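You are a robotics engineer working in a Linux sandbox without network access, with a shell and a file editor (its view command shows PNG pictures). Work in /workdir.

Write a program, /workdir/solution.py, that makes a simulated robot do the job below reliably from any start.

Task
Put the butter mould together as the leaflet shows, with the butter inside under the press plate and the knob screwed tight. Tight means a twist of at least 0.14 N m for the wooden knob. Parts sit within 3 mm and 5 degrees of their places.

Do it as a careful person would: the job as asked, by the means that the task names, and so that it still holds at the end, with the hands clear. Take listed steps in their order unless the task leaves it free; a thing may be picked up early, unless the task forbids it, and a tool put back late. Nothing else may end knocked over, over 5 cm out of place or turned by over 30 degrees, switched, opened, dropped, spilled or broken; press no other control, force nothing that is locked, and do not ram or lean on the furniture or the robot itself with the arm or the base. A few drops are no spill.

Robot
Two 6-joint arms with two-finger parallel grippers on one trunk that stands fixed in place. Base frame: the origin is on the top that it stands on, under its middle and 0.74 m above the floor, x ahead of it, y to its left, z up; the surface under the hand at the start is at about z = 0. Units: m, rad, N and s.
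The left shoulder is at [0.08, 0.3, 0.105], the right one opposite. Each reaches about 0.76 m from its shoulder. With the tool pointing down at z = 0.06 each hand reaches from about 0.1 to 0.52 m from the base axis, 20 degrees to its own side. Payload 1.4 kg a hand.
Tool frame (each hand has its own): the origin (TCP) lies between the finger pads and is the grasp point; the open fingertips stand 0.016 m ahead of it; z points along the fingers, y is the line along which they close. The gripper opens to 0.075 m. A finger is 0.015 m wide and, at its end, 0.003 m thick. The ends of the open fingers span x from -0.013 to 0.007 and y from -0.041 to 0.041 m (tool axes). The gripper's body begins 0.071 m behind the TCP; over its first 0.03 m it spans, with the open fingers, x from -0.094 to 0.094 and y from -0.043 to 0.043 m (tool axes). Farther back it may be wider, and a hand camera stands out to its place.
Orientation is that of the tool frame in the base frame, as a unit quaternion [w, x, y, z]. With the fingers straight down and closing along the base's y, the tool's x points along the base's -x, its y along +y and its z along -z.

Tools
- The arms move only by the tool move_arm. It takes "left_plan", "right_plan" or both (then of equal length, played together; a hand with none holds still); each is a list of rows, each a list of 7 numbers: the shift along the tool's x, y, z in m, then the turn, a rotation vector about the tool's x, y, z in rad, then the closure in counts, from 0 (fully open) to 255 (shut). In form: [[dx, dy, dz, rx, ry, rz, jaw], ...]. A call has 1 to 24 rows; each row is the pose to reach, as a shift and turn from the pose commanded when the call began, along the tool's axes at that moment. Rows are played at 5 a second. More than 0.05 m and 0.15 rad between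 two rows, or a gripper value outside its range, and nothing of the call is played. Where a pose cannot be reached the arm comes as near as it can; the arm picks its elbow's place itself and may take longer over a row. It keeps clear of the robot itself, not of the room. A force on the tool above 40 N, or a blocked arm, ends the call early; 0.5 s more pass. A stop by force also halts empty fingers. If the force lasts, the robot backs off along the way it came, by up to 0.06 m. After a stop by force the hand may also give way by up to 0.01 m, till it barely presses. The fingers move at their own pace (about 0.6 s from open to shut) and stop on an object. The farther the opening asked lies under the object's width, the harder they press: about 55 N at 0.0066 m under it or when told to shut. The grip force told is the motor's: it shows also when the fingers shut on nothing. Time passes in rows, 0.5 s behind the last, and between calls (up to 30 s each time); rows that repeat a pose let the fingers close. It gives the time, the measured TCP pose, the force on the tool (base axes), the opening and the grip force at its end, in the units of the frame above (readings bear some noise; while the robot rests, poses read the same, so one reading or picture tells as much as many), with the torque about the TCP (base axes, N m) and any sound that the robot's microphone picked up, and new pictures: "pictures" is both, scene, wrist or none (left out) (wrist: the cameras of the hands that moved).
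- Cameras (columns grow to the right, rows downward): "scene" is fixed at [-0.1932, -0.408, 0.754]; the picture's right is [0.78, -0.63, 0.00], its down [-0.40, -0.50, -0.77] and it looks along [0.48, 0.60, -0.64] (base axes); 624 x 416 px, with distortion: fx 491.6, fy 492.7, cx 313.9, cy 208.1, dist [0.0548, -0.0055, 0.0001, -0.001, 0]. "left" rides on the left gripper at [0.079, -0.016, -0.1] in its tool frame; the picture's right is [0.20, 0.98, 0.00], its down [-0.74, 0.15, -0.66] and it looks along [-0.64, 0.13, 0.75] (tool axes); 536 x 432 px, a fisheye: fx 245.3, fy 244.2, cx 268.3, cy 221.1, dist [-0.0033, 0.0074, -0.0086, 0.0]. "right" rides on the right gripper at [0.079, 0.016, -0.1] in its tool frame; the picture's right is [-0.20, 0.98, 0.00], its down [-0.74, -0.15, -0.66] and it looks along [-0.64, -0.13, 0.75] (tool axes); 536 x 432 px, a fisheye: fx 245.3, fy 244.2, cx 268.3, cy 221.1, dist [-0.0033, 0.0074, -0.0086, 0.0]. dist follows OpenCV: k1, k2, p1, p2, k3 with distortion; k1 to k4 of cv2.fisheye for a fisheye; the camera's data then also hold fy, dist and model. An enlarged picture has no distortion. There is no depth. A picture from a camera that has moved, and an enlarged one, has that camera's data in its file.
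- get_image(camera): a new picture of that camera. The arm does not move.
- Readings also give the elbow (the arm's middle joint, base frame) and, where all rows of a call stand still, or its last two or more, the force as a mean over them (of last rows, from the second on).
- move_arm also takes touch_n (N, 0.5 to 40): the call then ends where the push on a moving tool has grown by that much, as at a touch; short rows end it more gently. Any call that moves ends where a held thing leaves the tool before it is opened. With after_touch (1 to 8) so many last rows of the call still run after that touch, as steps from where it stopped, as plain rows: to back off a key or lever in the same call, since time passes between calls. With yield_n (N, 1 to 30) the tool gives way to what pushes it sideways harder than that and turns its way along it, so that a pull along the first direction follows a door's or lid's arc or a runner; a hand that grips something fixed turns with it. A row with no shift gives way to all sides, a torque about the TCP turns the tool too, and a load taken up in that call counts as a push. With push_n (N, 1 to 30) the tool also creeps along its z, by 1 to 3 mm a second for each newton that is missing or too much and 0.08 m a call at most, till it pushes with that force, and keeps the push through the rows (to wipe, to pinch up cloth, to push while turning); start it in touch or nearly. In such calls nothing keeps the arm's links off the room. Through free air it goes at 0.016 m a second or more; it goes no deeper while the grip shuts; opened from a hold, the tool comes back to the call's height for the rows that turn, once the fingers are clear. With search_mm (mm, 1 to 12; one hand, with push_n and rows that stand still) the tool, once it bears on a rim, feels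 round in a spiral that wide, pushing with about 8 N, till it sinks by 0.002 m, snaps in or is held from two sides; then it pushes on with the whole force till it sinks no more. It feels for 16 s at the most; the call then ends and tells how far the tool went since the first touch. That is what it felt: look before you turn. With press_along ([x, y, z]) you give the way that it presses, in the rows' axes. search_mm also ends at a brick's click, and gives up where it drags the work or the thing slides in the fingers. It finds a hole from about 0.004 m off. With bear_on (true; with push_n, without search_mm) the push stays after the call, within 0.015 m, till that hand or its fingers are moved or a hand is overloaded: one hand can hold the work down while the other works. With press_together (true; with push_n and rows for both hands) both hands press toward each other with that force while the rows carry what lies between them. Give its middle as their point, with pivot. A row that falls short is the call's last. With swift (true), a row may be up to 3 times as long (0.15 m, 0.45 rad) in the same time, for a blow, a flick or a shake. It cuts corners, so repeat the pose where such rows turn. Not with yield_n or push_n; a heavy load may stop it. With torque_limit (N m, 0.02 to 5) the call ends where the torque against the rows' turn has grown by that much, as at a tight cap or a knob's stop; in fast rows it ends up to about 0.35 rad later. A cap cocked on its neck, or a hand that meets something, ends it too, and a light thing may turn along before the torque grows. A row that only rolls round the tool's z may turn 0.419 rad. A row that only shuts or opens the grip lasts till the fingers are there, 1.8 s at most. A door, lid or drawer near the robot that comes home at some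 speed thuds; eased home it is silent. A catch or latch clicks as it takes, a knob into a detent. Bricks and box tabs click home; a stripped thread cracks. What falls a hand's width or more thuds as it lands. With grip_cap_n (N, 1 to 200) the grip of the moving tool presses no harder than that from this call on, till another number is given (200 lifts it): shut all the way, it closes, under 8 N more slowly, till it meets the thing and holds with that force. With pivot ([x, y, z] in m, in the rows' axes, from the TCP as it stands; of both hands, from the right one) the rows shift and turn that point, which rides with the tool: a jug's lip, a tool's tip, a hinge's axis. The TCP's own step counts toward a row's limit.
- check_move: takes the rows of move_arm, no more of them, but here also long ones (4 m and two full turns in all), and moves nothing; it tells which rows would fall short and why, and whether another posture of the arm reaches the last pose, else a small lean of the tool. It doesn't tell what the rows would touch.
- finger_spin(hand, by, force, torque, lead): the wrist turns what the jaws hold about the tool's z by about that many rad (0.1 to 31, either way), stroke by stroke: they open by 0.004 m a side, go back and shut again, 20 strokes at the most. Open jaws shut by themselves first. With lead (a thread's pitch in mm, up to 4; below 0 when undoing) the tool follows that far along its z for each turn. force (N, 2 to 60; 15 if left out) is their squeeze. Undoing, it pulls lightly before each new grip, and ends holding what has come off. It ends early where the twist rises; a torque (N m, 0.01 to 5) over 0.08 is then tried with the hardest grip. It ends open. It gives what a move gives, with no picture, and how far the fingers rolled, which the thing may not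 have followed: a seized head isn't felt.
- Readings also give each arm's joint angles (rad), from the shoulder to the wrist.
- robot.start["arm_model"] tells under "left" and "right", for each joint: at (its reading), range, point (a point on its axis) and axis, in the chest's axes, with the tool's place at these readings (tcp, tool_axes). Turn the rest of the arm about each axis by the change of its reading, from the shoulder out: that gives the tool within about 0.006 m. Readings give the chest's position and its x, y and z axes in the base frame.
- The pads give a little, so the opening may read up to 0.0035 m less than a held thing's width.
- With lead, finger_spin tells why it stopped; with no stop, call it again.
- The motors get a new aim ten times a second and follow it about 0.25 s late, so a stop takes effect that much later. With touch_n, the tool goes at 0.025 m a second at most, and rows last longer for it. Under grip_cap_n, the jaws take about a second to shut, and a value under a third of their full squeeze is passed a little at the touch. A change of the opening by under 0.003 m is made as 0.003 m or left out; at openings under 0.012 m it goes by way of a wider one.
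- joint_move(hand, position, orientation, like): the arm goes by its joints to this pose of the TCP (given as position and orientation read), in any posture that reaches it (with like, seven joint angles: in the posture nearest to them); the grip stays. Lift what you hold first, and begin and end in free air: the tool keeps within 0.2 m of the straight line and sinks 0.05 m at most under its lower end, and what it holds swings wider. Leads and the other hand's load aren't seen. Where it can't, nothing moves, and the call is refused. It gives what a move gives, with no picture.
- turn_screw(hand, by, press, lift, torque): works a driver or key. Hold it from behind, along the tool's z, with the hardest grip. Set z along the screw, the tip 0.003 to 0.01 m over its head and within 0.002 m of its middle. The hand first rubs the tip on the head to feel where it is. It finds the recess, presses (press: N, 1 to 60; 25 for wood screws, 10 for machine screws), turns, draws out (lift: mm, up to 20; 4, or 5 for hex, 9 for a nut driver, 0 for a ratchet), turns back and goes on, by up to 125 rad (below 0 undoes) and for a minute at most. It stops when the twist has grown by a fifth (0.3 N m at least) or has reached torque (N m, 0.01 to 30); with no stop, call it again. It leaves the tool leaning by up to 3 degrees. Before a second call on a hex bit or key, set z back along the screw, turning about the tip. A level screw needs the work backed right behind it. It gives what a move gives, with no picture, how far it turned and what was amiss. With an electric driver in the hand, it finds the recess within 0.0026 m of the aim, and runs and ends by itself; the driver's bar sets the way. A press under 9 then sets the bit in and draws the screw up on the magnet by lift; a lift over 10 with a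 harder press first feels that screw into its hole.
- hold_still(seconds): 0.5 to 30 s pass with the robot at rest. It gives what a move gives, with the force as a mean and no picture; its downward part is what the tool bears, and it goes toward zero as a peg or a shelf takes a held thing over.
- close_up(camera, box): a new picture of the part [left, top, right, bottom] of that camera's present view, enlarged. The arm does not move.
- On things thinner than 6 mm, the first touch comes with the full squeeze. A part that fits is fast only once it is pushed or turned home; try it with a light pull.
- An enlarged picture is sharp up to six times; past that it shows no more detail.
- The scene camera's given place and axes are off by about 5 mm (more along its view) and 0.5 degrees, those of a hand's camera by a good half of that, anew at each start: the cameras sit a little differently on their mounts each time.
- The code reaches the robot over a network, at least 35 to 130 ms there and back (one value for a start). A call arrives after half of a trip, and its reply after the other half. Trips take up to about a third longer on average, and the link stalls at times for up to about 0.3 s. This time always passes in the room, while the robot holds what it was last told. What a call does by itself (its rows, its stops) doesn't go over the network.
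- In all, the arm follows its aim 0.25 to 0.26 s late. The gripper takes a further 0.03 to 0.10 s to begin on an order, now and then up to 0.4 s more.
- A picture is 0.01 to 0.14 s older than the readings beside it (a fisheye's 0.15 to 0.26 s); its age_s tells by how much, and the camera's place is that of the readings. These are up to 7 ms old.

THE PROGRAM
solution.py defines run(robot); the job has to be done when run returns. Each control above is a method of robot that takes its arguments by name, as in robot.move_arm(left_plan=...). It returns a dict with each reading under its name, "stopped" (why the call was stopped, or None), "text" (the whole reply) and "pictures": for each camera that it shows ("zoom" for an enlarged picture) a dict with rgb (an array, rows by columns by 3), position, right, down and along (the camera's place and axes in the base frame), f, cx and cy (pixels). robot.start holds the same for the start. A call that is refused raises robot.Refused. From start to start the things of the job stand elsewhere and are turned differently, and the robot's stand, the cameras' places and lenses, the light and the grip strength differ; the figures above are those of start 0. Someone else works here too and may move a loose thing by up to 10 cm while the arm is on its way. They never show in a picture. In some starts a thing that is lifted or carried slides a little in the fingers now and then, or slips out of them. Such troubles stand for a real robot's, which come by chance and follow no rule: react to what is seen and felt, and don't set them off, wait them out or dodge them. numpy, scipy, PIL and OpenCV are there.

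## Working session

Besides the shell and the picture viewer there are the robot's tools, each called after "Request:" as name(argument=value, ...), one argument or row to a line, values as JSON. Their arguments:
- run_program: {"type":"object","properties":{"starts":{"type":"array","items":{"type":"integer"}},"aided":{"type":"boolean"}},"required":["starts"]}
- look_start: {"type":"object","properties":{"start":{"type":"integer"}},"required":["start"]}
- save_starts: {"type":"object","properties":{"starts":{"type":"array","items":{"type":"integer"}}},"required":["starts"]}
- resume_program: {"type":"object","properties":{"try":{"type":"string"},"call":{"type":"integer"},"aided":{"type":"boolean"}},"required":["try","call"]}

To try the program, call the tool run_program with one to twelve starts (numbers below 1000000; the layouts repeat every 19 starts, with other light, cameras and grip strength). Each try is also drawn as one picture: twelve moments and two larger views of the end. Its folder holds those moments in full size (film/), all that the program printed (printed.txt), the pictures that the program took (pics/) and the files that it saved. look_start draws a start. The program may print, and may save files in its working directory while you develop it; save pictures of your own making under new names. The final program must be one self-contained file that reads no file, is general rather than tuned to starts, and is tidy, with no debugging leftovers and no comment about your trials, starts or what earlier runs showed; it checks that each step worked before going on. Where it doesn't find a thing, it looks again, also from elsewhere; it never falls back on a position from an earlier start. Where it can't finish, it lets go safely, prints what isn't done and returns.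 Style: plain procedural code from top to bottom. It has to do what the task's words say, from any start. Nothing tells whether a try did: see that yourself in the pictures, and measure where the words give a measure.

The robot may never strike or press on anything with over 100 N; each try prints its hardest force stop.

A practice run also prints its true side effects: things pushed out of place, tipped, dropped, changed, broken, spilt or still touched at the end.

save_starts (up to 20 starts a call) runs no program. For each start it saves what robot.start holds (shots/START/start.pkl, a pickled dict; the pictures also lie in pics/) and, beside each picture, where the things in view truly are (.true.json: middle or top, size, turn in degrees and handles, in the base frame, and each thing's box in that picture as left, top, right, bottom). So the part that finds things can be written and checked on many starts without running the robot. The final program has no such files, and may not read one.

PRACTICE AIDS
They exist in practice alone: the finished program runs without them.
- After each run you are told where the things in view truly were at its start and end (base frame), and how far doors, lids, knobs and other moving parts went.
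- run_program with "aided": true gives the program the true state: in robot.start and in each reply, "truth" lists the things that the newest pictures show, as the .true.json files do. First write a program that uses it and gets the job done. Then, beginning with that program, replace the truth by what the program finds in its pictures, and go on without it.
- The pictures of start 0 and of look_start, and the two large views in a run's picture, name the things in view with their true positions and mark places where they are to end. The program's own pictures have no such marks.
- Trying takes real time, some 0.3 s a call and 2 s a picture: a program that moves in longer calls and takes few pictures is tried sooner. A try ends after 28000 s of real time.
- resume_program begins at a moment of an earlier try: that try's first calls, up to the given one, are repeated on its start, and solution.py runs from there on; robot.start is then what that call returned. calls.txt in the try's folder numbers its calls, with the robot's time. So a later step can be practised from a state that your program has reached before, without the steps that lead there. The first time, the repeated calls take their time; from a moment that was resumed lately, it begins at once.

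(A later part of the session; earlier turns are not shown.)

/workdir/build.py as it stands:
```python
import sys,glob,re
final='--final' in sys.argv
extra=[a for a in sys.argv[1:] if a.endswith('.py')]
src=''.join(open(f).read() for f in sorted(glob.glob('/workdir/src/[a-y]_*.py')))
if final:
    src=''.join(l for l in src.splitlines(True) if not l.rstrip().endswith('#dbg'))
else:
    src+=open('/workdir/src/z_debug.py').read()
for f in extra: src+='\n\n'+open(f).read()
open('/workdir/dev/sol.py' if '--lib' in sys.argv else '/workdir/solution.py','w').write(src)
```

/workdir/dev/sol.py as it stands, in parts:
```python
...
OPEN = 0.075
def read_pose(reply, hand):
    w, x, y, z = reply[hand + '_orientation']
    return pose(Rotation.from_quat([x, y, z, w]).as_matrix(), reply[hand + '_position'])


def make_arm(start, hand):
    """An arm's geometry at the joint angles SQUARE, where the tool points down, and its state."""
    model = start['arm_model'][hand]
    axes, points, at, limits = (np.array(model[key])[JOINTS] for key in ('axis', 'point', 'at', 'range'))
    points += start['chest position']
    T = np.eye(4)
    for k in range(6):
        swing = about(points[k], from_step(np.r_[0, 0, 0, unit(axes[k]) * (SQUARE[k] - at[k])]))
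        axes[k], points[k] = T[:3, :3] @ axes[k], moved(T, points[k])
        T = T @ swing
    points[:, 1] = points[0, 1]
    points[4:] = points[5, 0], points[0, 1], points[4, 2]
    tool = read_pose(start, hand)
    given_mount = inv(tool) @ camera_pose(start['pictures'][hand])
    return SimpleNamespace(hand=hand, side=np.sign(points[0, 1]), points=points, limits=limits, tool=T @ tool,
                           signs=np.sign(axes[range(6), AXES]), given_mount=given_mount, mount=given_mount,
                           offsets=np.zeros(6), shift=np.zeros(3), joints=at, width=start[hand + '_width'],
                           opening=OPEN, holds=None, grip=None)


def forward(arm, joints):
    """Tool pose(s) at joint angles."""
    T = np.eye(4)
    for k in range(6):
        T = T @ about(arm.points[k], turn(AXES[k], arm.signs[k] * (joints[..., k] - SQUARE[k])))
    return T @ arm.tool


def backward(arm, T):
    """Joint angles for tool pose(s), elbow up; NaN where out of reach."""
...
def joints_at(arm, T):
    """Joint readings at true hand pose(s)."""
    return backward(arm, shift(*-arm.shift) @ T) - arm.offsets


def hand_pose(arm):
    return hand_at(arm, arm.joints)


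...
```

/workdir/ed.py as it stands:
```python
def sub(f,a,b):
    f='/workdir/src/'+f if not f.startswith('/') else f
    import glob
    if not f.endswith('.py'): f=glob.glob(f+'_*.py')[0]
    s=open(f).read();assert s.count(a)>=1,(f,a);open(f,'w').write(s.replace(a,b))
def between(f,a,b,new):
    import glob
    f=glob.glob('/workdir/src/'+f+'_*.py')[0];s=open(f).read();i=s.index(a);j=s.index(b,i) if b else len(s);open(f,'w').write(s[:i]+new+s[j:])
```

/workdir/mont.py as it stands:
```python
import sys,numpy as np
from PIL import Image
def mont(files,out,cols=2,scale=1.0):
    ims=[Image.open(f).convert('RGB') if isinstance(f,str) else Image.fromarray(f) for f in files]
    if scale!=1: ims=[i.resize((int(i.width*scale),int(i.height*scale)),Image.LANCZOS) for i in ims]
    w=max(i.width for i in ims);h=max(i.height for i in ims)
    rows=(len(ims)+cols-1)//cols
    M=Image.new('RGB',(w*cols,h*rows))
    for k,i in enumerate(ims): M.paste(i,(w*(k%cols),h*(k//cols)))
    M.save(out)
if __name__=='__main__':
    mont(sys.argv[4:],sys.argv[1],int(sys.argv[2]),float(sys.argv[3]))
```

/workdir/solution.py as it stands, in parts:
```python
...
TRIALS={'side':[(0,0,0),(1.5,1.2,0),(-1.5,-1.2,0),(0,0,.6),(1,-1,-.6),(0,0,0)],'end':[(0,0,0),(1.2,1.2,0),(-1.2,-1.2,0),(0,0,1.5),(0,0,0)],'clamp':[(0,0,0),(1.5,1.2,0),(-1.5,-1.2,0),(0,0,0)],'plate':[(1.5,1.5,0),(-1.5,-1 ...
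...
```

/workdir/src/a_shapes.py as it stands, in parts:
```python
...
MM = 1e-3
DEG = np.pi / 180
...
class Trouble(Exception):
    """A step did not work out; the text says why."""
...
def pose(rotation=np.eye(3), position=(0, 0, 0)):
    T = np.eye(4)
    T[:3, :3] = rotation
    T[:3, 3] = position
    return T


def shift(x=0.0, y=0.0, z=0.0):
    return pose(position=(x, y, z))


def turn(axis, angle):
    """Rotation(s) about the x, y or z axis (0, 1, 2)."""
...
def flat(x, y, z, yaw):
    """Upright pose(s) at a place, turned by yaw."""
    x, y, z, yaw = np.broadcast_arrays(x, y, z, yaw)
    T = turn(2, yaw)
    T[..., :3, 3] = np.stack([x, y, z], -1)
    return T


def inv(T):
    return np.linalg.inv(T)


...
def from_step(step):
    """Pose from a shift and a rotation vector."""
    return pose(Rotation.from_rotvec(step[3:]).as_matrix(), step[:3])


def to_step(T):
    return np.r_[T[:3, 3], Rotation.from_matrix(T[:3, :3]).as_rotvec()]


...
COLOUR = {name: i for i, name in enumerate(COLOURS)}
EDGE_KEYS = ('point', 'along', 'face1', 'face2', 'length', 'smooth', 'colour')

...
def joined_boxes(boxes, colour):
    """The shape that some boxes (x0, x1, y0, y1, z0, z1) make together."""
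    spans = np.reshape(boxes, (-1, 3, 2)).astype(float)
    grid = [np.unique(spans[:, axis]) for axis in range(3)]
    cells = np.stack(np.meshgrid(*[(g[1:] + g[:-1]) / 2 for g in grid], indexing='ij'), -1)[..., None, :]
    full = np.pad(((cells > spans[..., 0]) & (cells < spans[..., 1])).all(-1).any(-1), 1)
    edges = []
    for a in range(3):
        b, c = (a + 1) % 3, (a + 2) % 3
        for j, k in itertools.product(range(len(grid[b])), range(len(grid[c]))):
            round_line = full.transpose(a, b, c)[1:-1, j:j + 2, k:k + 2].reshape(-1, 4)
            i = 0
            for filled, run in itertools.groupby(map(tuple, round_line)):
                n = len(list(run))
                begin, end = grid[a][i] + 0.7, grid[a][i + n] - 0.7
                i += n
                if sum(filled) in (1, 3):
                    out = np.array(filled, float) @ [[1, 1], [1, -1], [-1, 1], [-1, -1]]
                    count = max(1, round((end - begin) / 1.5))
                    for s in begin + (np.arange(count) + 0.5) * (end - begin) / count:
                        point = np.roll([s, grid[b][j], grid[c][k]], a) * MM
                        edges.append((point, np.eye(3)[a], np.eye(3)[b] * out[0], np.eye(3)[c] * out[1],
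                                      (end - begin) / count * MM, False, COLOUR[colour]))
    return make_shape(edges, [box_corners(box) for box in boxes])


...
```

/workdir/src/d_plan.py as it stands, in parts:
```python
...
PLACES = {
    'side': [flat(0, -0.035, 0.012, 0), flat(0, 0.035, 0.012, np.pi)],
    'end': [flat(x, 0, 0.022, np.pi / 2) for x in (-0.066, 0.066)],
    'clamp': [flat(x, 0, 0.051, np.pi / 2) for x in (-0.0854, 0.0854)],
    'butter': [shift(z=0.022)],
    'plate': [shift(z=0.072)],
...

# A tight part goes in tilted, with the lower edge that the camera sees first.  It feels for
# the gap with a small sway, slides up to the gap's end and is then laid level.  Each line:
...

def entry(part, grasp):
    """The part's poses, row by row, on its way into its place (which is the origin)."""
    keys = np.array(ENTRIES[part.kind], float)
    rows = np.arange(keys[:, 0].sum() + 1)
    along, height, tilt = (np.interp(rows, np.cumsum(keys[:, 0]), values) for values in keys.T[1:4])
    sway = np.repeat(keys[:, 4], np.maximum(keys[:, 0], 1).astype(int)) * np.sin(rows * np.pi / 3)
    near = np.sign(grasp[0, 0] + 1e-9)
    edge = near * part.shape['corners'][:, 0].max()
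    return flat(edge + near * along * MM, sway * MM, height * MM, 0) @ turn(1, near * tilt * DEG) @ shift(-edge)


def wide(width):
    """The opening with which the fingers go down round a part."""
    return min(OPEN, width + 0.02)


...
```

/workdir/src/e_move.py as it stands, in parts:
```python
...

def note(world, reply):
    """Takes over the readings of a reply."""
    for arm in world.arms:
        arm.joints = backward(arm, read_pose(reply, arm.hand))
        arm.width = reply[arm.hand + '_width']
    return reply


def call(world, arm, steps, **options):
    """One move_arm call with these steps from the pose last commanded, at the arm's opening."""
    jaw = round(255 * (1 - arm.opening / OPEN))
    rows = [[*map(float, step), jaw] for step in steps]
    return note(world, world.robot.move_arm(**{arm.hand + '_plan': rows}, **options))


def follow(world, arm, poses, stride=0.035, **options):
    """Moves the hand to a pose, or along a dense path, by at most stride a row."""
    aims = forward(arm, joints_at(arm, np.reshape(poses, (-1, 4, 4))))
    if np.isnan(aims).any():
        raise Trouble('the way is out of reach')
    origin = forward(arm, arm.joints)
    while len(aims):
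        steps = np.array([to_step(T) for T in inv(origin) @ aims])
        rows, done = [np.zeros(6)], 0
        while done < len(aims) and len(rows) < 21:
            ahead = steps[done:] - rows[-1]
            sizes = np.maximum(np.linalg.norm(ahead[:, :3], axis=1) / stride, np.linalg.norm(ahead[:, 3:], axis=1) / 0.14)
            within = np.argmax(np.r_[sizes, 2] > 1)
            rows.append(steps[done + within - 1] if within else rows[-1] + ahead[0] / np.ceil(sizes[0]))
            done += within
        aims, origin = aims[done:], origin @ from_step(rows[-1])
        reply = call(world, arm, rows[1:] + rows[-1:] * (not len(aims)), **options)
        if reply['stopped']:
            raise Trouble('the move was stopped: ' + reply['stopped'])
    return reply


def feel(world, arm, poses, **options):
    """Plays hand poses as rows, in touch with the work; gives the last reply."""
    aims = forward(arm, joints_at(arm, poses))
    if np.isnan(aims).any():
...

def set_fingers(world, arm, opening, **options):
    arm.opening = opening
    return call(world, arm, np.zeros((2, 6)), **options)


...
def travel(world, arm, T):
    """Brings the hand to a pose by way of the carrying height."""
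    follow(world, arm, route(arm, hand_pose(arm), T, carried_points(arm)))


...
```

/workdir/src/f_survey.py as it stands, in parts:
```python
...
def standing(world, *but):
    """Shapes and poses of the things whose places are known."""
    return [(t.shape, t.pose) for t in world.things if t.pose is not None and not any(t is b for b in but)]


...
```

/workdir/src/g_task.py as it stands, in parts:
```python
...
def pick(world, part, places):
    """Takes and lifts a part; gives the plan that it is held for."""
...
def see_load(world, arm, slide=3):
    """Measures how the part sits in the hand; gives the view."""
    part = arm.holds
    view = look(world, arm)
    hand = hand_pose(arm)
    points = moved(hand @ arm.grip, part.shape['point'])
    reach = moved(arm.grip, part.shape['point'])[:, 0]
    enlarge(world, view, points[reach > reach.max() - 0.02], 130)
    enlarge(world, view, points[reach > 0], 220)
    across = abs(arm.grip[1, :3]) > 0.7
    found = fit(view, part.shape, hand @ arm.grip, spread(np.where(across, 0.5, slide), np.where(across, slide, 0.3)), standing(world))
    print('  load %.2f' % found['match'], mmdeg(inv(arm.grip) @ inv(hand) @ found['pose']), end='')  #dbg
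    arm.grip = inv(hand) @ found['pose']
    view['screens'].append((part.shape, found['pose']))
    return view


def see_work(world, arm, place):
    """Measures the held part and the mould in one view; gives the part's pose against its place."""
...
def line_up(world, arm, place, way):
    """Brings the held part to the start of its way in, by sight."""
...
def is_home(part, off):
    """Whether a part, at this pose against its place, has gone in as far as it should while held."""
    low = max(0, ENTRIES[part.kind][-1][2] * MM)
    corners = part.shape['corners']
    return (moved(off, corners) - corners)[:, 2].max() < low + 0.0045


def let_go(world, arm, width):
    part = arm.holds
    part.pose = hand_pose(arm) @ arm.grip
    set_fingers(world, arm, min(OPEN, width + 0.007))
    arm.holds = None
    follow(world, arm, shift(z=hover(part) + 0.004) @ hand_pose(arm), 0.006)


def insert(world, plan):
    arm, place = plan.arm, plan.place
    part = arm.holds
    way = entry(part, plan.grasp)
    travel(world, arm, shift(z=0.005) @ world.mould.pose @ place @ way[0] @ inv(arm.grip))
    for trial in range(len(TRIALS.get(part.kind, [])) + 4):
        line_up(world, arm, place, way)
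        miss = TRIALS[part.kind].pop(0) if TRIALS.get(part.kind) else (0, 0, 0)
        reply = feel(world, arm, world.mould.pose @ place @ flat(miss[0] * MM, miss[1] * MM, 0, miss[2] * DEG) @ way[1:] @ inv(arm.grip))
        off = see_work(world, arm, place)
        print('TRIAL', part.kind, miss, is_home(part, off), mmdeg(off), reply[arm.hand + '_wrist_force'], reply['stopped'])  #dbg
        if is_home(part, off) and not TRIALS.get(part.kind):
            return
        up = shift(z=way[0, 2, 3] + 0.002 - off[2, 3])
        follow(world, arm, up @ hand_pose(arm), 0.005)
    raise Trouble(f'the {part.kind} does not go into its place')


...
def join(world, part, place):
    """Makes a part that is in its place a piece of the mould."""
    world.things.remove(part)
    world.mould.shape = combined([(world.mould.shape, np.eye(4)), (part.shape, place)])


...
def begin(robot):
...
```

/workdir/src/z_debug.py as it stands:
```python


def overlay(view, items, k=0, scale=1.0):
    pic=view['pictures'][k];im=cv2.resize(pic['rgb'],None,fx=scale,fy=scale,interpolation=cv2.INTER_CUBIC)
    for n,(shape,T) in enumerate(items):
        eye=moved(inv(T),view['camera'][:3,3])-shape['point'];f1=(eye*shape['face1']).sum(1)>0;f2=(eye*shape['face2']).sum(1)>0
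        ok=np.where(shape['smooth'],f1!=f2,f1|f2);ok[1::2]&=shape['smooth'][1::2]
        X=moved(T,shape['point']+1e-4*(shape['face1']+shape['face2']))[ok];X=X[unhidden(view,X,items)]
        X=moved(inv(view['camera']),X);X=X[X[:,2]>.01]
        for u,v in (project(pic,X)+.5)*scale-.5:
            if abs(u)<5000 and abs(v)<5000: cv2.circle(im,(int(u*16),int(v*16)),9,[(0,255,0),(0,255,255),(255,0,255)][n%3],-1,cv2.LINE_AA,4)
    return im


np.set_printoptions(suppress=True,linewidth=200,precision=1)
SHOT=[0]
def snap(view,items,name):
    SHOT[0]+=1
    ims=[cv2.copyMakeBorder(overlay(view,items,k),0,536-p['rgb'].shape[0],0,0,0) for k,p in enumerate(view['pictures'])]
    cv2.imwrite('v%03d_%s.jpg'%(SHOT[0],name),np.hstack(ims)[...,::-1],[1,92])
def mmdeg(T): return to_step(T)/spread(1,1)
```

View /workdir/runs/012_start2/film.png

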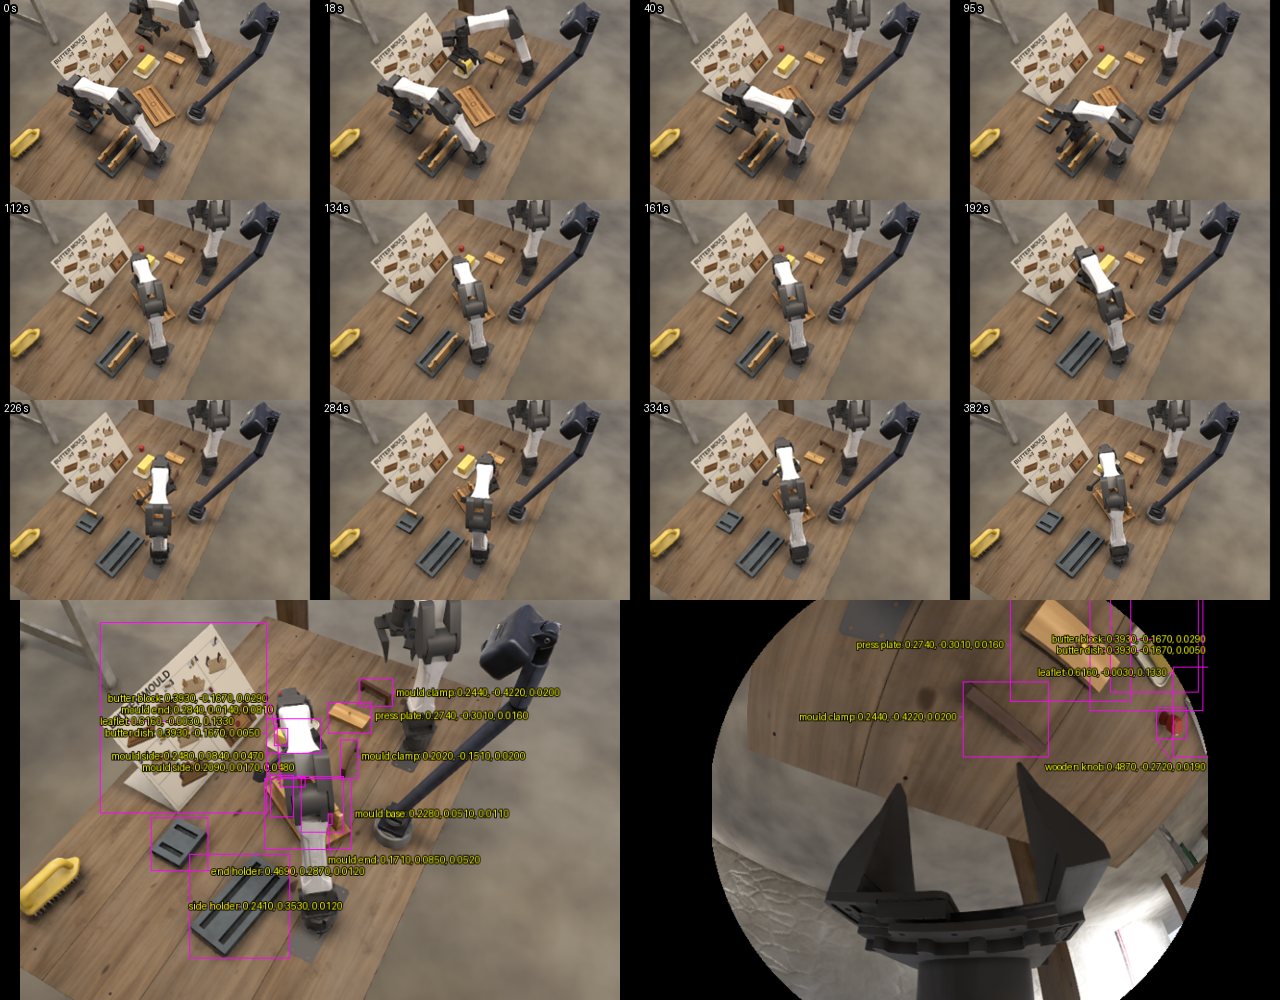

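```bash
cd /workdir/runs/012_start2 && python3 ../../mont.py ../../pics/m1.jpg 1 0.85 v005_work_side.jpg v006_work_side.jpg v010_work_side.jpg
```

```text
(no output)
```

View /workdir/pics/m1.jpg

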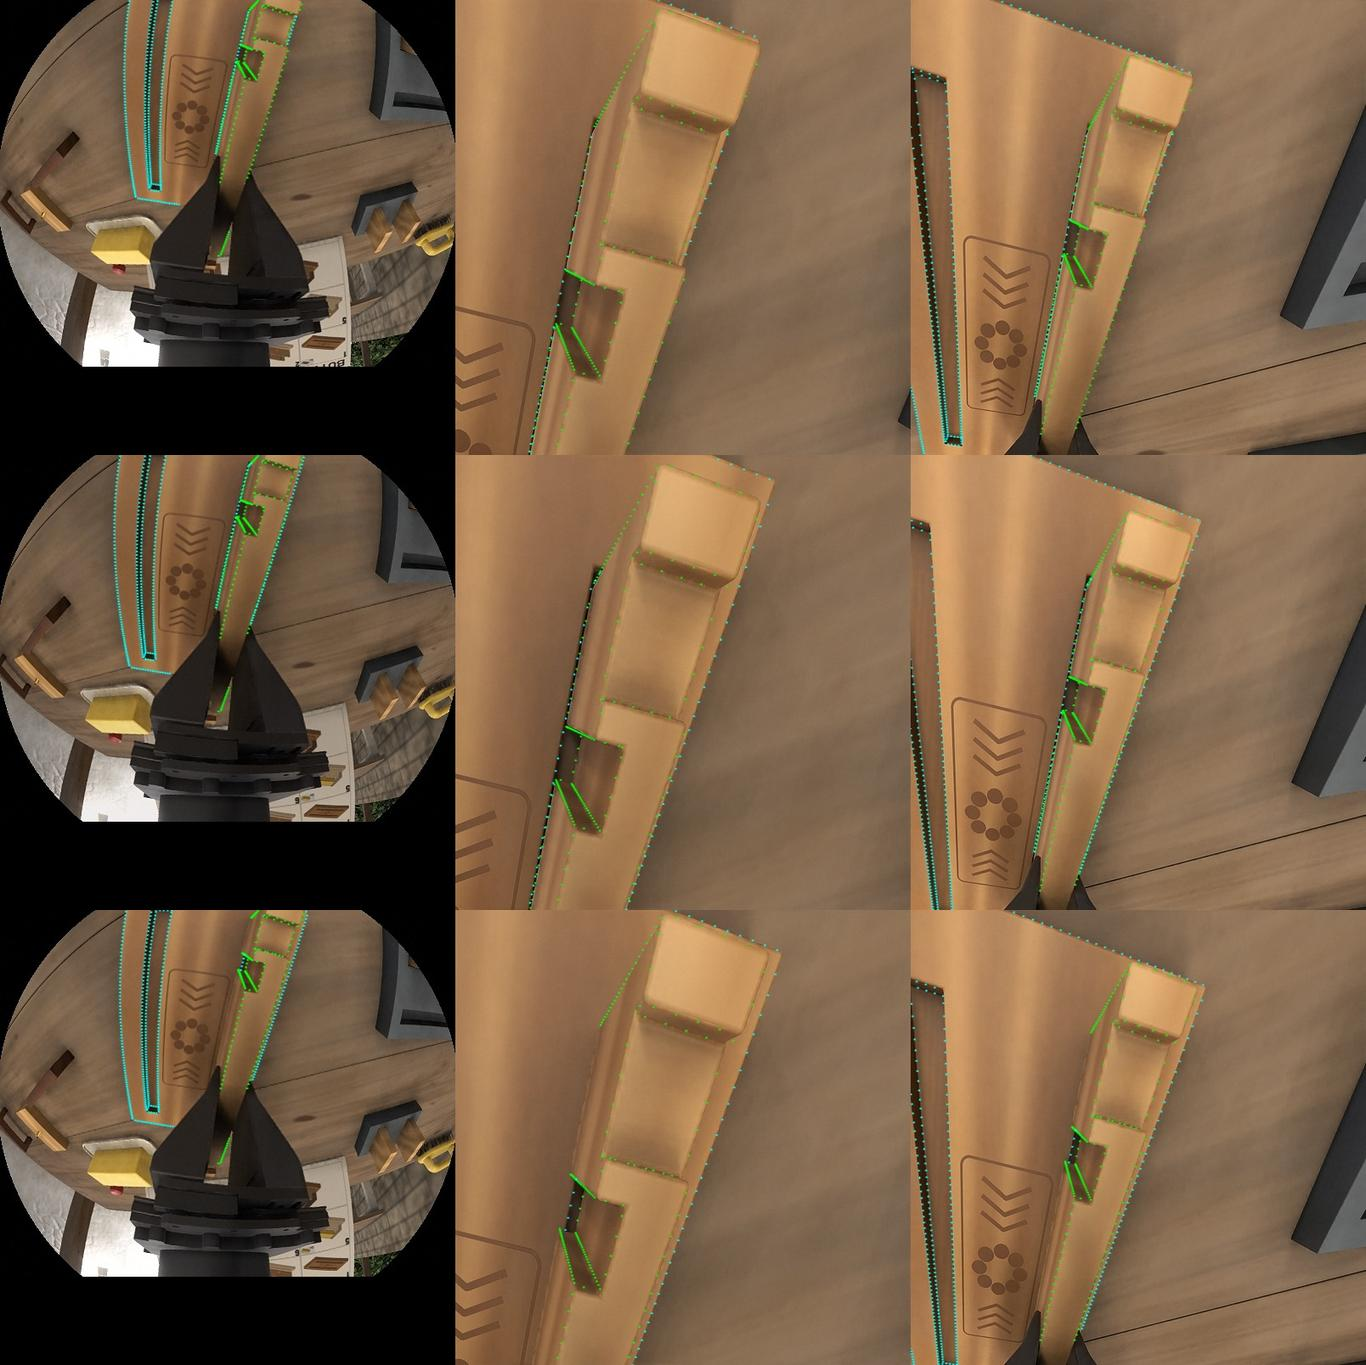

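```bash
cd /workdir/runs/012_start2 && python3 ../../mont.py ../../pics/m1.jpg 1 0.8 v057_work_end.jpg v058_work_end.jpg v061_work_end.jpg v062_work_end.jpg
```

```text
(no output)
```

View /workdir/pics/m1.jpg

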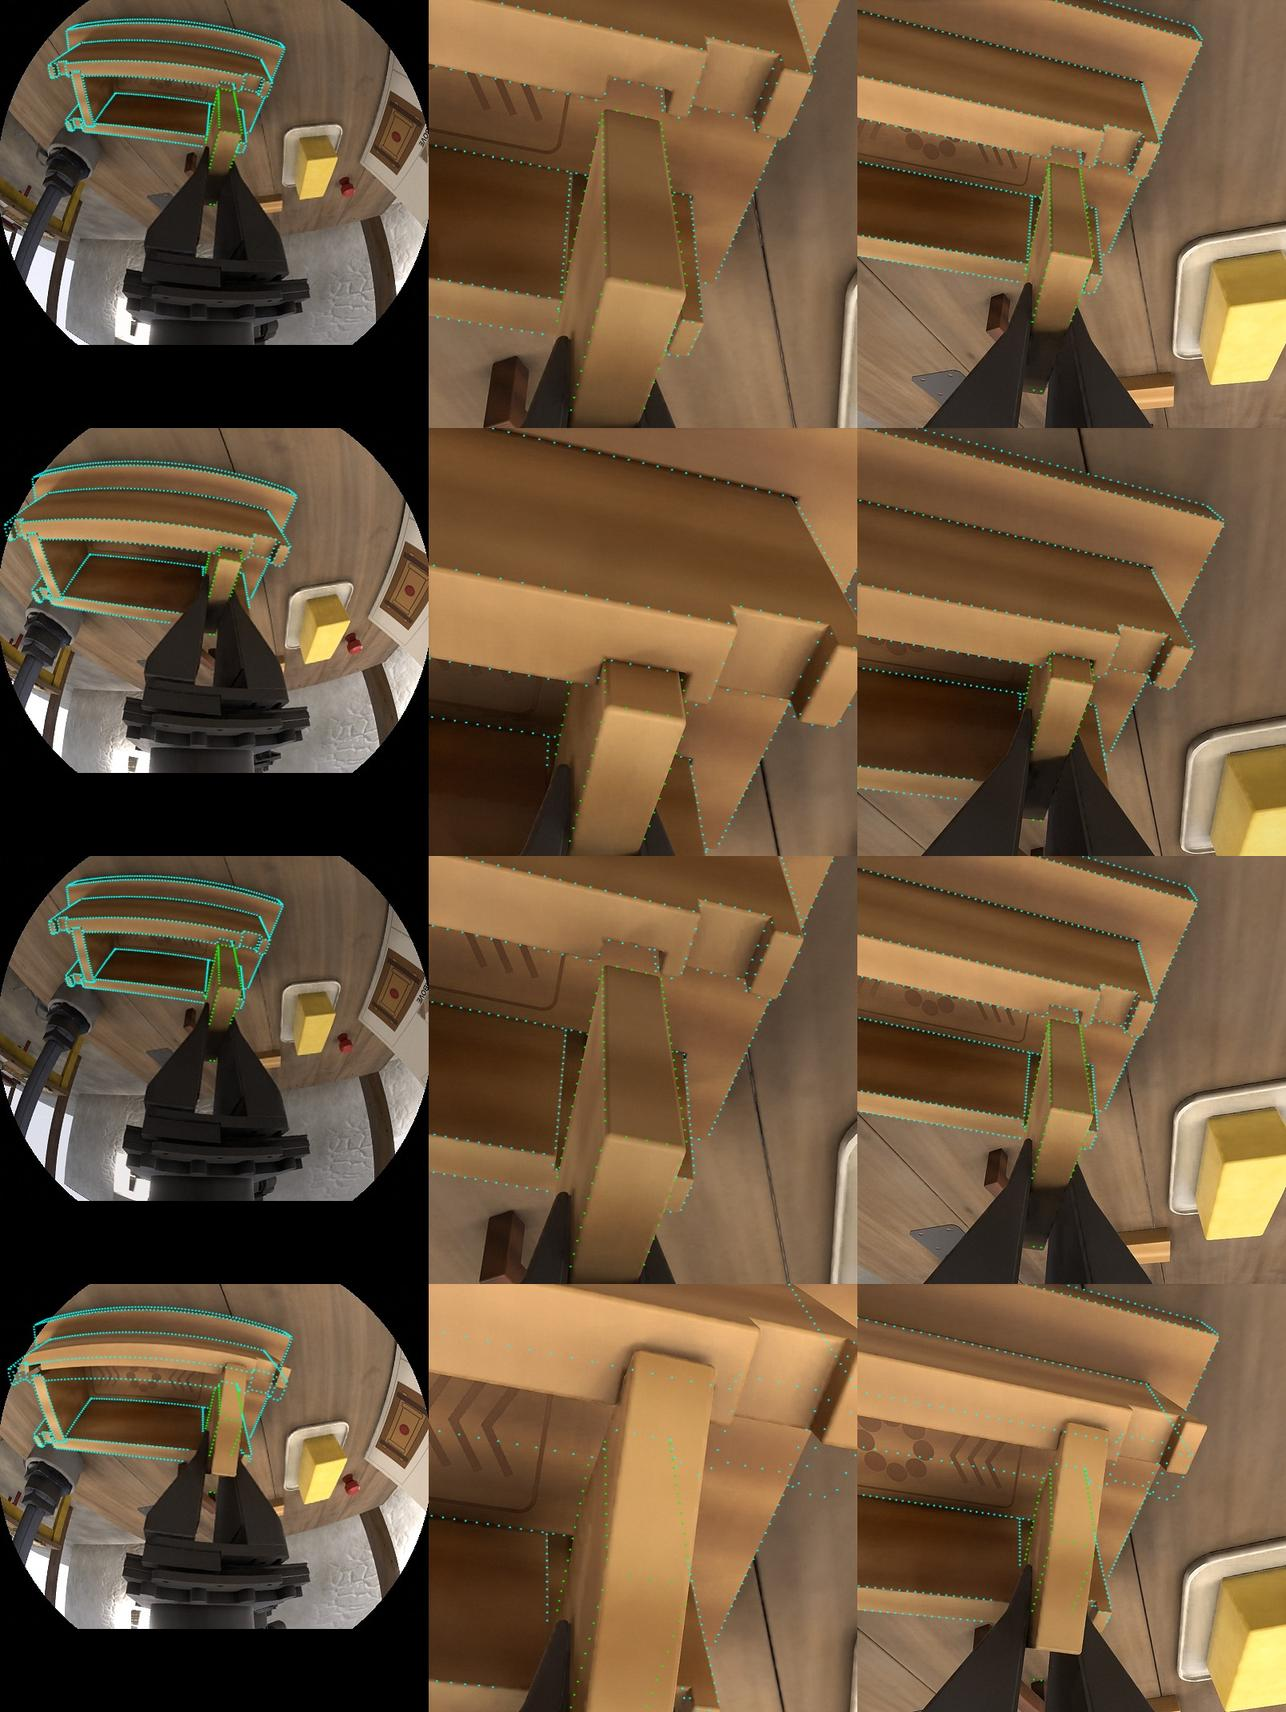

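```bash
cd /workdir && python3 - <<'EOF'
from ed import *
sub('c',"opening=OPEN, holds=None, grip=None)","aim=tool, opening=OPEN, holds=None, grip=None)")
between('e','def note(world','def set_fingers','''def note(world, reply):
    """Takes over the readings of a reply."""
    for arm in world.arms:
        arm.joints = backward(arm, read_pose(reply, arm.hand))
        arm.width = reply[arm.hand + '_width']
    return reply


def play(world, arm, aims, **options):
    """Plays rows of tool poses, as the readings have them; arm.aim keeps the one that was last commanded."""
    jaw = round(255 * (1 - arm.opening / OPEN))
    for first in range(0, len(aims), 24):
        chunk = aims[first:first + 24]
        rows = [[*map(float, to_step(T)), jaw] for T in inv(arm.aim) @ chunk]
        reply = note(world, world.robot.move_arm(**{arm.hand + '_plan': rows}, **options))
        arm.aim = read_pose(reply, arm.hand) if reply['stopped'] else chunk[-1]
        if reply['stopped']:
            break
    return reply


def as_read(arm, poses):
    """The tool poses that the readings will give at these hand poses."""
    aims = forward(arm, joints_at(arm, np.reshape(poses, (-1, 4, 4))))
    if np.isnan(aims).any():
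        raise Trouble('the way is out of reach')
    return aims


def paced(origin, aims, stride):
    """Rows that follow the aims, at most stride and 0.14 rad apart."""
    rows = [origin]
    while len(aims):
        ahead = np.array([to_step(T) for T in inv(rows[-1]) @ aims])
        sizes = np.maximum(np.linalg.norm(ahead[:, :3], axis=1) / stride, np.linalg.norm(ahead[:, 3:], axis=1) / 0.14)
        within = np.argmax(np.r_[sizes, 2] > 1)
        rows.append(aims[within - 1] if within else rows[-1] @ from_step(ahead[0] / np.ceil(sizes[0])))
        aims = aims[within:]
    return np.array(rows[1:] + rows[-1:])


def follow(world, arm, poses, stride=0.035):
    """Moves the hand to a pose in free air, or along a path; where it comes to rest then counts as commanded."""
    reply = play(world, arm, paced(arm.aim, as_read(arm, poses), stride))
    arm.aim = read_pose(reply, arm.hand)
    if reply['stopped']:
        raise Trouble('the move was stopped: ' + reply['stopped'])


''')
sub('e',"return call(world, arm, np.zeros((2, 6)), **options)","return play(world, arm, np.array([arm.aim] * 2), **options)")
# edge inset
sub('a',"point = np.roll([s, grid[b][j], grid[c][k]], a) * MM","point = np.roll([s, grid[b][j] - worn * out[0], grid[c][k] - worn * out[1]], a) * MM")
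sub('a',"                    count = max(1, round((end - begin) / 1.5))\n","                    worn = WORN * (sum(filled) == 1)\n                    count = max(1, round((end - begin) / 1.5))\n")
sub('a',"EDGE_KEYS =","WORN = 0.0  # mm by which a rounded edge lies inside its two faces\nEDGE_KEYS =")
between('d','# A tight part goes in tilted','LEGS =','''# A tight part goes in tilted, with the lower edge that the camera sees first.  It sways while it
# sinks, till that edge finds the gap, slides up to the gap's end and is then laid level.  Each line:
# the rows to get there, that edge's offset along the part and its height over its place (mm),
# the tilt (degrees), and how far this edge and the far one sway (mm).
ENTRIES = {
    'side': ((0, -4, 15, 4, 0, 0), (24, -4, 6, 4, 2.5, 2.5), (6, -3, 0, 4, 2.5, 2.5), (6, 5, 0, 4, 1, 1),
             (18, 5, -2, 0, 1, 3), (6, 2, -5, -1, 1, 2), (3, 0, -5, 0, 0, 0)),
    'end': ((0, -2, 65, 8, 0, 0), (24, -2, 56, 8, 2.5, 2.5), (6, 2.5, 55, 8, 1.5, 1.5), (24, 2.5, 54, 0, 1.5, 3),
            (6, 1.5, 47, 0, 1.5, 3)),
    'clamp': ((0, 3, 37, 5, 0, 0), (4, 3, 25, 5, 0, 0), (4, -3, 25, 5, 0, 0), (6, -3, 22, 0, 0, 0),
              (4, 0, 11, 0, 0, 0), (30, 0, -4, 0, 2.5, 3)),
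    'butter': ((0, 0, 68, 0, 0, 0), (12, 0, 52, 0, 1.5, 1.5)),
    'plate': ((0, -3, 15, 4, 0, 0), (18, -3, 6, 4, 2.5, 2.5), (6, 3.5, 5, 4, 1, 1), (18, 3, 4, 0, 1.5, 3),
              (3, 0, 2, 0, 0, 0)),
    'knob': ((0, 0, 19, 0, 0, 0), (12, 0, 4, 0, 2, 2)),
}
''')
between('d','def entry(part','def wide(','''def entry(part, grasp):
    """The part's poses, row by row, on its way into its place (which is the origin)."""
    keys = np.array(ENTRIES[part.kind], float)
    rows = np.arange(keys[:, 0].sum() + 1)
    along, height, tilt = (np.interp(rows, np.cumsum(keys[:, 0]), values) for values in keys.T[1:4])
    first, far = np.repeat(keys[:, 4:], np.maximum(keys[:, 0], 1).astype(int), 0).T * np.sin(rows * np.pi / 3) * MM
    near = np.sign(grasp[0, 0] + 1e-9)
    edge = near * part.shape['corners'][:, 0].max()
    return (flat(edge + near * along * MM, first, height * MM, (first - far) / (2 * edge))
            @ turn(1, near * tilt * DEG) @ shift(-edge))


''')
sub('g',"reply = feel(world, arm, world.mould.pose @ place @ flat(miss[0] * MM, miss[1] * MM, 0, miss[2] * DEG) @ way[1:] @ inv(arm.grip))","reply = play(world, arm, as_read(arm, world.mould.pose @ place @ way[1:] @ inv(arm.grip)))")
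sub('g',"for trial in range(len(TRIALS.get(part.kind, [])) + 4):","for _ in range(4):")
sub('g',"        miss = TRIALS[part.kind].pop(0) if TRIALS.get(part.kind) else (0, 0, 0)\n","")
sub('g',"part.kind, miss, is_home","part.kind, is_home")
sub('g',"if is_home(part, off) and not TRIALS.get(part.kind):","if is_home(part, off):")
sub('g',"    across = abs(arm.grip[1, :3]) > 0.7\n","    across = abs(arm.grip[1, :3]) > 0.7\n    keep('load', view, part.kind, hand @ arm.grip, standing(world))  #dbg\n")
EOF
cat >> src/z_debug.py <<'EOF'
import pickle,sys,time,copy
KEEP=[False]
def bare(view):
    return dict(view,pictures=[{k:v for k,v in p.items() if k not in('tints','light','materials')} for p in view['pictures']])
def keep(name,view,*rest):
    if KEEP[0]: pickle.dump((bare(view),*rest),open('k%03d_%s.pkl'%(SHOT[0]+1,name),'wb'))
class Counted:
    def __init__(s,robot,n=0): s.r=robot;s.n=n;s.truth={};s.last=robot.start
    def __getattr__(s,k):
        f=getattr(s.r,k)
        if not callable(f) or isinstance(f,type): return f
        def g(*a,**kw):
            s.n+=1;r=f(*a,**kw);s.last=r
            if r.get('truth'): s.truth=r['truth']
            if r.get('stopped') or 'heard' in r['text'].lower() or 'sound' in r['text'].lower(): print('   [call %d %s: %s | %s]'%(s.n,k,r.get('stopped'),[l for l in r['text'].splitlines() if 'heard' in l.lower() or 'sound' in l.lower()]))
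            return r
        return g
def checkpoint(world,name,*more):
    r=world.robot;world.robot=None
    for a in world.arms: a.lens={k:v for k,v in a.lens.items() if k not in('tints','light','materials')}
    pickle.dump((r.n,world,*more),open(name+'.pkl','wb'));world.robot=r
    print('CHECKPOINT',name,r.n,file=sys.__stdout__)
def restore(robot,path):
    n,world,*more=pickle.load(open('/workdir/runs/'+path+'.pkl','rb'));world.robot=Counted(robot,n)
    return (world,*more)
def logged(f):
    def run(robot):
        out=sys.stdout;sys.stdout=open('full.txt','w',buffering=1)
        try: f(robot)
        finally: sys.stdout.close();sys.stdout=out
    return run
EOF
cat > dev/x_trials.py <<'EOF'
def trials(world,plan,n,rng):
    arm,place=plan.arm,plan.place;part=arm.holds;way=entry(part,plan.grasp)
    travel(world, arm, shift(z=0.005) @ world.mould.pose @ place @ way[0] @ inv(arm.grip))
    for k in range(n):
        line_up(world,arm,place,way)
        miss=rng.uniform(-1,1,4)*(1.5,1.5,1.5,.6 if part.kind=='side' else 1)*(k<n-1)
        reply=play(world,arm,as_read(arm,world.mould.pose@place@flat(*miss[:3]*MM,miss[3]*DEG)@way[1:]@inv(arm.grip)))
        off=see_work(world,arm,place)
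        tr=[(t['name'],t.get('middle'),t.get('tilt')) for t in world.robot.truth if part.kind in t['name'] and 'holder' not in t['name']]
        print('TRIAL',part.kind,miss,is_home(part,off),mmdeg(off),reply[arm.hand+'_wrist_force'],tr)
        if k<n-1: follow(world,arm,shift(z=way[0,2,3]+.002-off[2,3])@hand_pose(arm),.005)
@logged
def run(robot):
    rng=np.random.default_rng(1);KEEP[0]=True
    world=begin(Counted(robot));checkpoint(world,'survey')
    places=list(PLACES['side'])
    for i in range(2):
        part=next(t for t in world.things if t.kind=='side')
        plan=pick(world,part,places);checkpoint(world,'side%d'%i,plan)
        trials(world,plan,8,rng)
        let_go(world,plan.arm,plan.width);join(world,part,plan.place)
        places=[T for T in places if np.linalg.norm((T - plan.place)[:3, 3]) > 0.01]
    checkpoint(world,'sides')
EOF
python3 build.py dev/x_trials.py; cat shots/2/pics/000_scene.true.json | head -c 900
```

```text
{"time_s": 0.0, "things": [{"name": "mould base", "centre": [0.228, 0.051, 0.011], "size": [0.24, 0.124, 0.022], "yaw": -31.0, "tilt": 0, "foot_top_z": [0.0, 0.022], "box": [255, 175, 344, 267]}, {"name": "mould side", "centre": [0.212, 0.358, 0.045], "size": [0.2, 0.014, 0.07], "yaw": 81.0, "tilt": 0, "foot_top_z": [0.01, 0.08], "box": [202, 279, 269, 359]}, {"name": "mould end", "centre": [0.47, 0.317, 0.04], "size": [0.012, 0.065, 0.06], "yaw": -92.0, "tilt": 0, "foot_top_z": [0.01, 0.07], "box": [141, 248, 170, 268]}, {"name": "mould clamp", "centre": [0.202, -0.151, 0.02], "size": [0.014, 0.11, 0.04], "yaw": -173.0, "tilt": 0, "foot_top_z": [0.0, 0.04], "box": [333, 145, 351, 185]}, {"name": "mould side", "centre": [0.271, 0.348, 0.045], "size": [0.2, 0.014, 0.07], "yaw": 81.0, "tilt": 0, "foot_top_z": [0.01, 0.08], "box":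 [182, 262, 250, 342]}, {"name": "mould end", "centre": [0.46
```

Request:
run_program(
  starts=[2],
  aided=true,
)

```text
start 2: the program crashed; ended at 278 s after 199 calls; force stops 0; side effects: none; picture: runs/013_start2/film.png
truly, at the start (base frame, m): mould base middle [0.228, 0.051, 0.011], turned -31.0 degrees; mould side middle [0.212, 0.358, 0.045], turned 81.0 degrees; mould end middle [0.47, 0.317, 0.04], turned -92.0 degrees; mould clamp middle [0.202, -0.151, 0.02], turned -173.0 degrees; mould side middle [0.271, 0.348, 0.045], turned 81.0 degrees; mould end middle [0.468, 0.257, 0.04], turned -92.0 degrees; mould clamp middle [0.244, -0.422, 0.02], turned -102.0 degrees; butter block middle [0.393, -0.167, 0.029], turned -95.0 degrees; press plate middle [0.274, -0.301, 0.016], turned -4.0 degrees; wooden knob middle [0.487, -0.272, 0.019], turned 109.0 degrees; end holder middle [0.469, 0.287, 0.012], turned -92.0 degrees; butter dish middle [0.393, -0.167, 0.005], turned -95.0 degrees; side holder middle [0.241, 0.353, 0.012], turned -99.0 degrees; scrubbing brush middle [0.66, 0.523, 0.042], turned -96.0 degrees; leaflet middle [0.616, -0.003, 0.133], turned -93.0 degrees
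truly, at the end (base frame, m): mould base middle [0.228, 0.051, 0.011], turned -31.0 degrees; mould side middle [0.234, 0.373, 0.059], turned 81.0 degrees; mould end middle [0.47, 0.317, 0.04], turned -92.0 degrees; mould clamp middle [0.202, -0.151, 0.02], turned -173.0 degrees; mould side middle [0.245, 0.082, 0.047], turned 149.0 degrees; mould clamp middle [0.244, -0.422, 0.02], turned -102.0 degrees; butter block middle [0.393, -0.167, 0.029], turned -95.0 degrees; press plate middle [0.274, -0.301, 0.016], turned -4.0 degrees; wooden knob middle [0.487, -0.272, 0.019], turned 109.0 degrees; side holder middle [0.241, 0.353, 0.012], turned -99.0 degrees; end holder middle [0.469, 0.287, 0.012], turned -92.0 degrees; butter dish middle [0.393, -0.167, 0.005], turned -95.0 degrees
CHECKPOINT survey 34
CHECKPOINT side0 43
CHECKPOINT side1 198
Traceback (most recent call last):
  File "solution.py", line 1345, in run
    try: f(robot)
         ~^^^^^^^
  File "solution.py", line 1369, in run
    trials(world,plan,8,rng)
    ~~~~~~^^^^^^^^^^^^^^^^^^
  File "solution.py", line 1352, in trials
    travel(world, arm, shift(z=0.005) @ world.mould.pose @ place @ way[0] @ inv(arm.grip))
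    ~~~~~~^^^^^^^^^^^^^^^^^^^^^^^^^^^^^^^^^^^^^^^^^^^^^^^^^^^^^^^^^^^^^^^^^^^^^^^^^^^^^^^^
  File "solution.py", line 877, in travel
    follow(world, arm, route(arm, hand_pose(arm), T, carried_points(arm)))
    ~~~~~~^^^^^^^^^^^^^^^^^^^^^^^^^^^^^^^^^^^^^^^^^^^^^^^^^^^^^^^^^^^^^^^^
  File "solution.py", line 862, in follow
    raise Trouble('the move was stopped: ' + reply['stopped'])
<run_path>.Trouble: the move was stopped: stopped in row 4 (left hand): the held thing left the tool; the commanded pose is now the measured one
```

```bash
cd /workdir; d=$(ls -d runs/* | tail -1); grep -E "TRIAL|call" $d/full.txt | cut -c1-260; tail -3 $d/calls.txt | cut -c1-200
```

```text
TRIAL side [ 0.   1.4 -1.1  0.5] False [ 1.2 -0.   4.7 -0.1 -1.9  0.2] [1.4, -0.5, 2.5] [('mould side', None, 0), ('mould side', None, 3)]
TRIAL side [-0.6 -0.2  1.  -0.1] True [ 0.6 -0.5 -2.2 -0.3  0.1  0.1] [0.8, -1.4, -0.7] [('mould side', None, 0), ('mould side', None, 0)]
TRIAL side [ 0.1 -1.4  0.8  0. ] True [-0.2  0.1 -0.9  0.3  0.6  0.1] [-0.3, 0.1, 0.2] [('mould side', None, 0), ('mould side', None, 0)]
TRIAL side [-0.5  0.9 -0.6 -0.1] True [ 0.5 -0.8 -2.4 -0.7 -0.1 -0.1] [0.4, -0.3, 1.9] [('mould side', None, 0), ('mould side', None, 0)]
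TRIAL side [-1.1 -0.3 -0.9 -0.3] True [ 0.5 -0.8 -2.3 -0.1 -0.2 -0.1] [-0.2, -1.0, 1.1] [('mould side', None, 0), ('mould side', None, 0)]
TRIAL side [ 0.8 -0.7 -0.   0.6] True [ 0.5 -0.6 -1.7 -0.2  0.3  0.2] [0.4, -0.2, 0.8] [('mould side', None, 0), ('mould side', None, 0)]
TRIAL side [ 1.4  0.7  0.1 -0.3] True [ 0.6 -0.6 -1.7 -0.3 -0.5 -0. ] [-0.2, -0.3, 1.1] [('mould side', None, 0), ('mould side', None, 0)]
TRIAL side [-0.  0.  0. -0.] True [ 0.6 -0.8 -2.1 -0.1  0.3 -0.1] [0.0, 0.3, 0.2] [('mould side', None, 0), ('mould side', None, 0)]
   [call 199 move_arm: stopped in row 4 (left hand): the held thing left the tool; the commanded pose is now the measured one | []]
197 274.7 s move_arm
198 276.4 s move_arm
199 277.6 s move_arm
```

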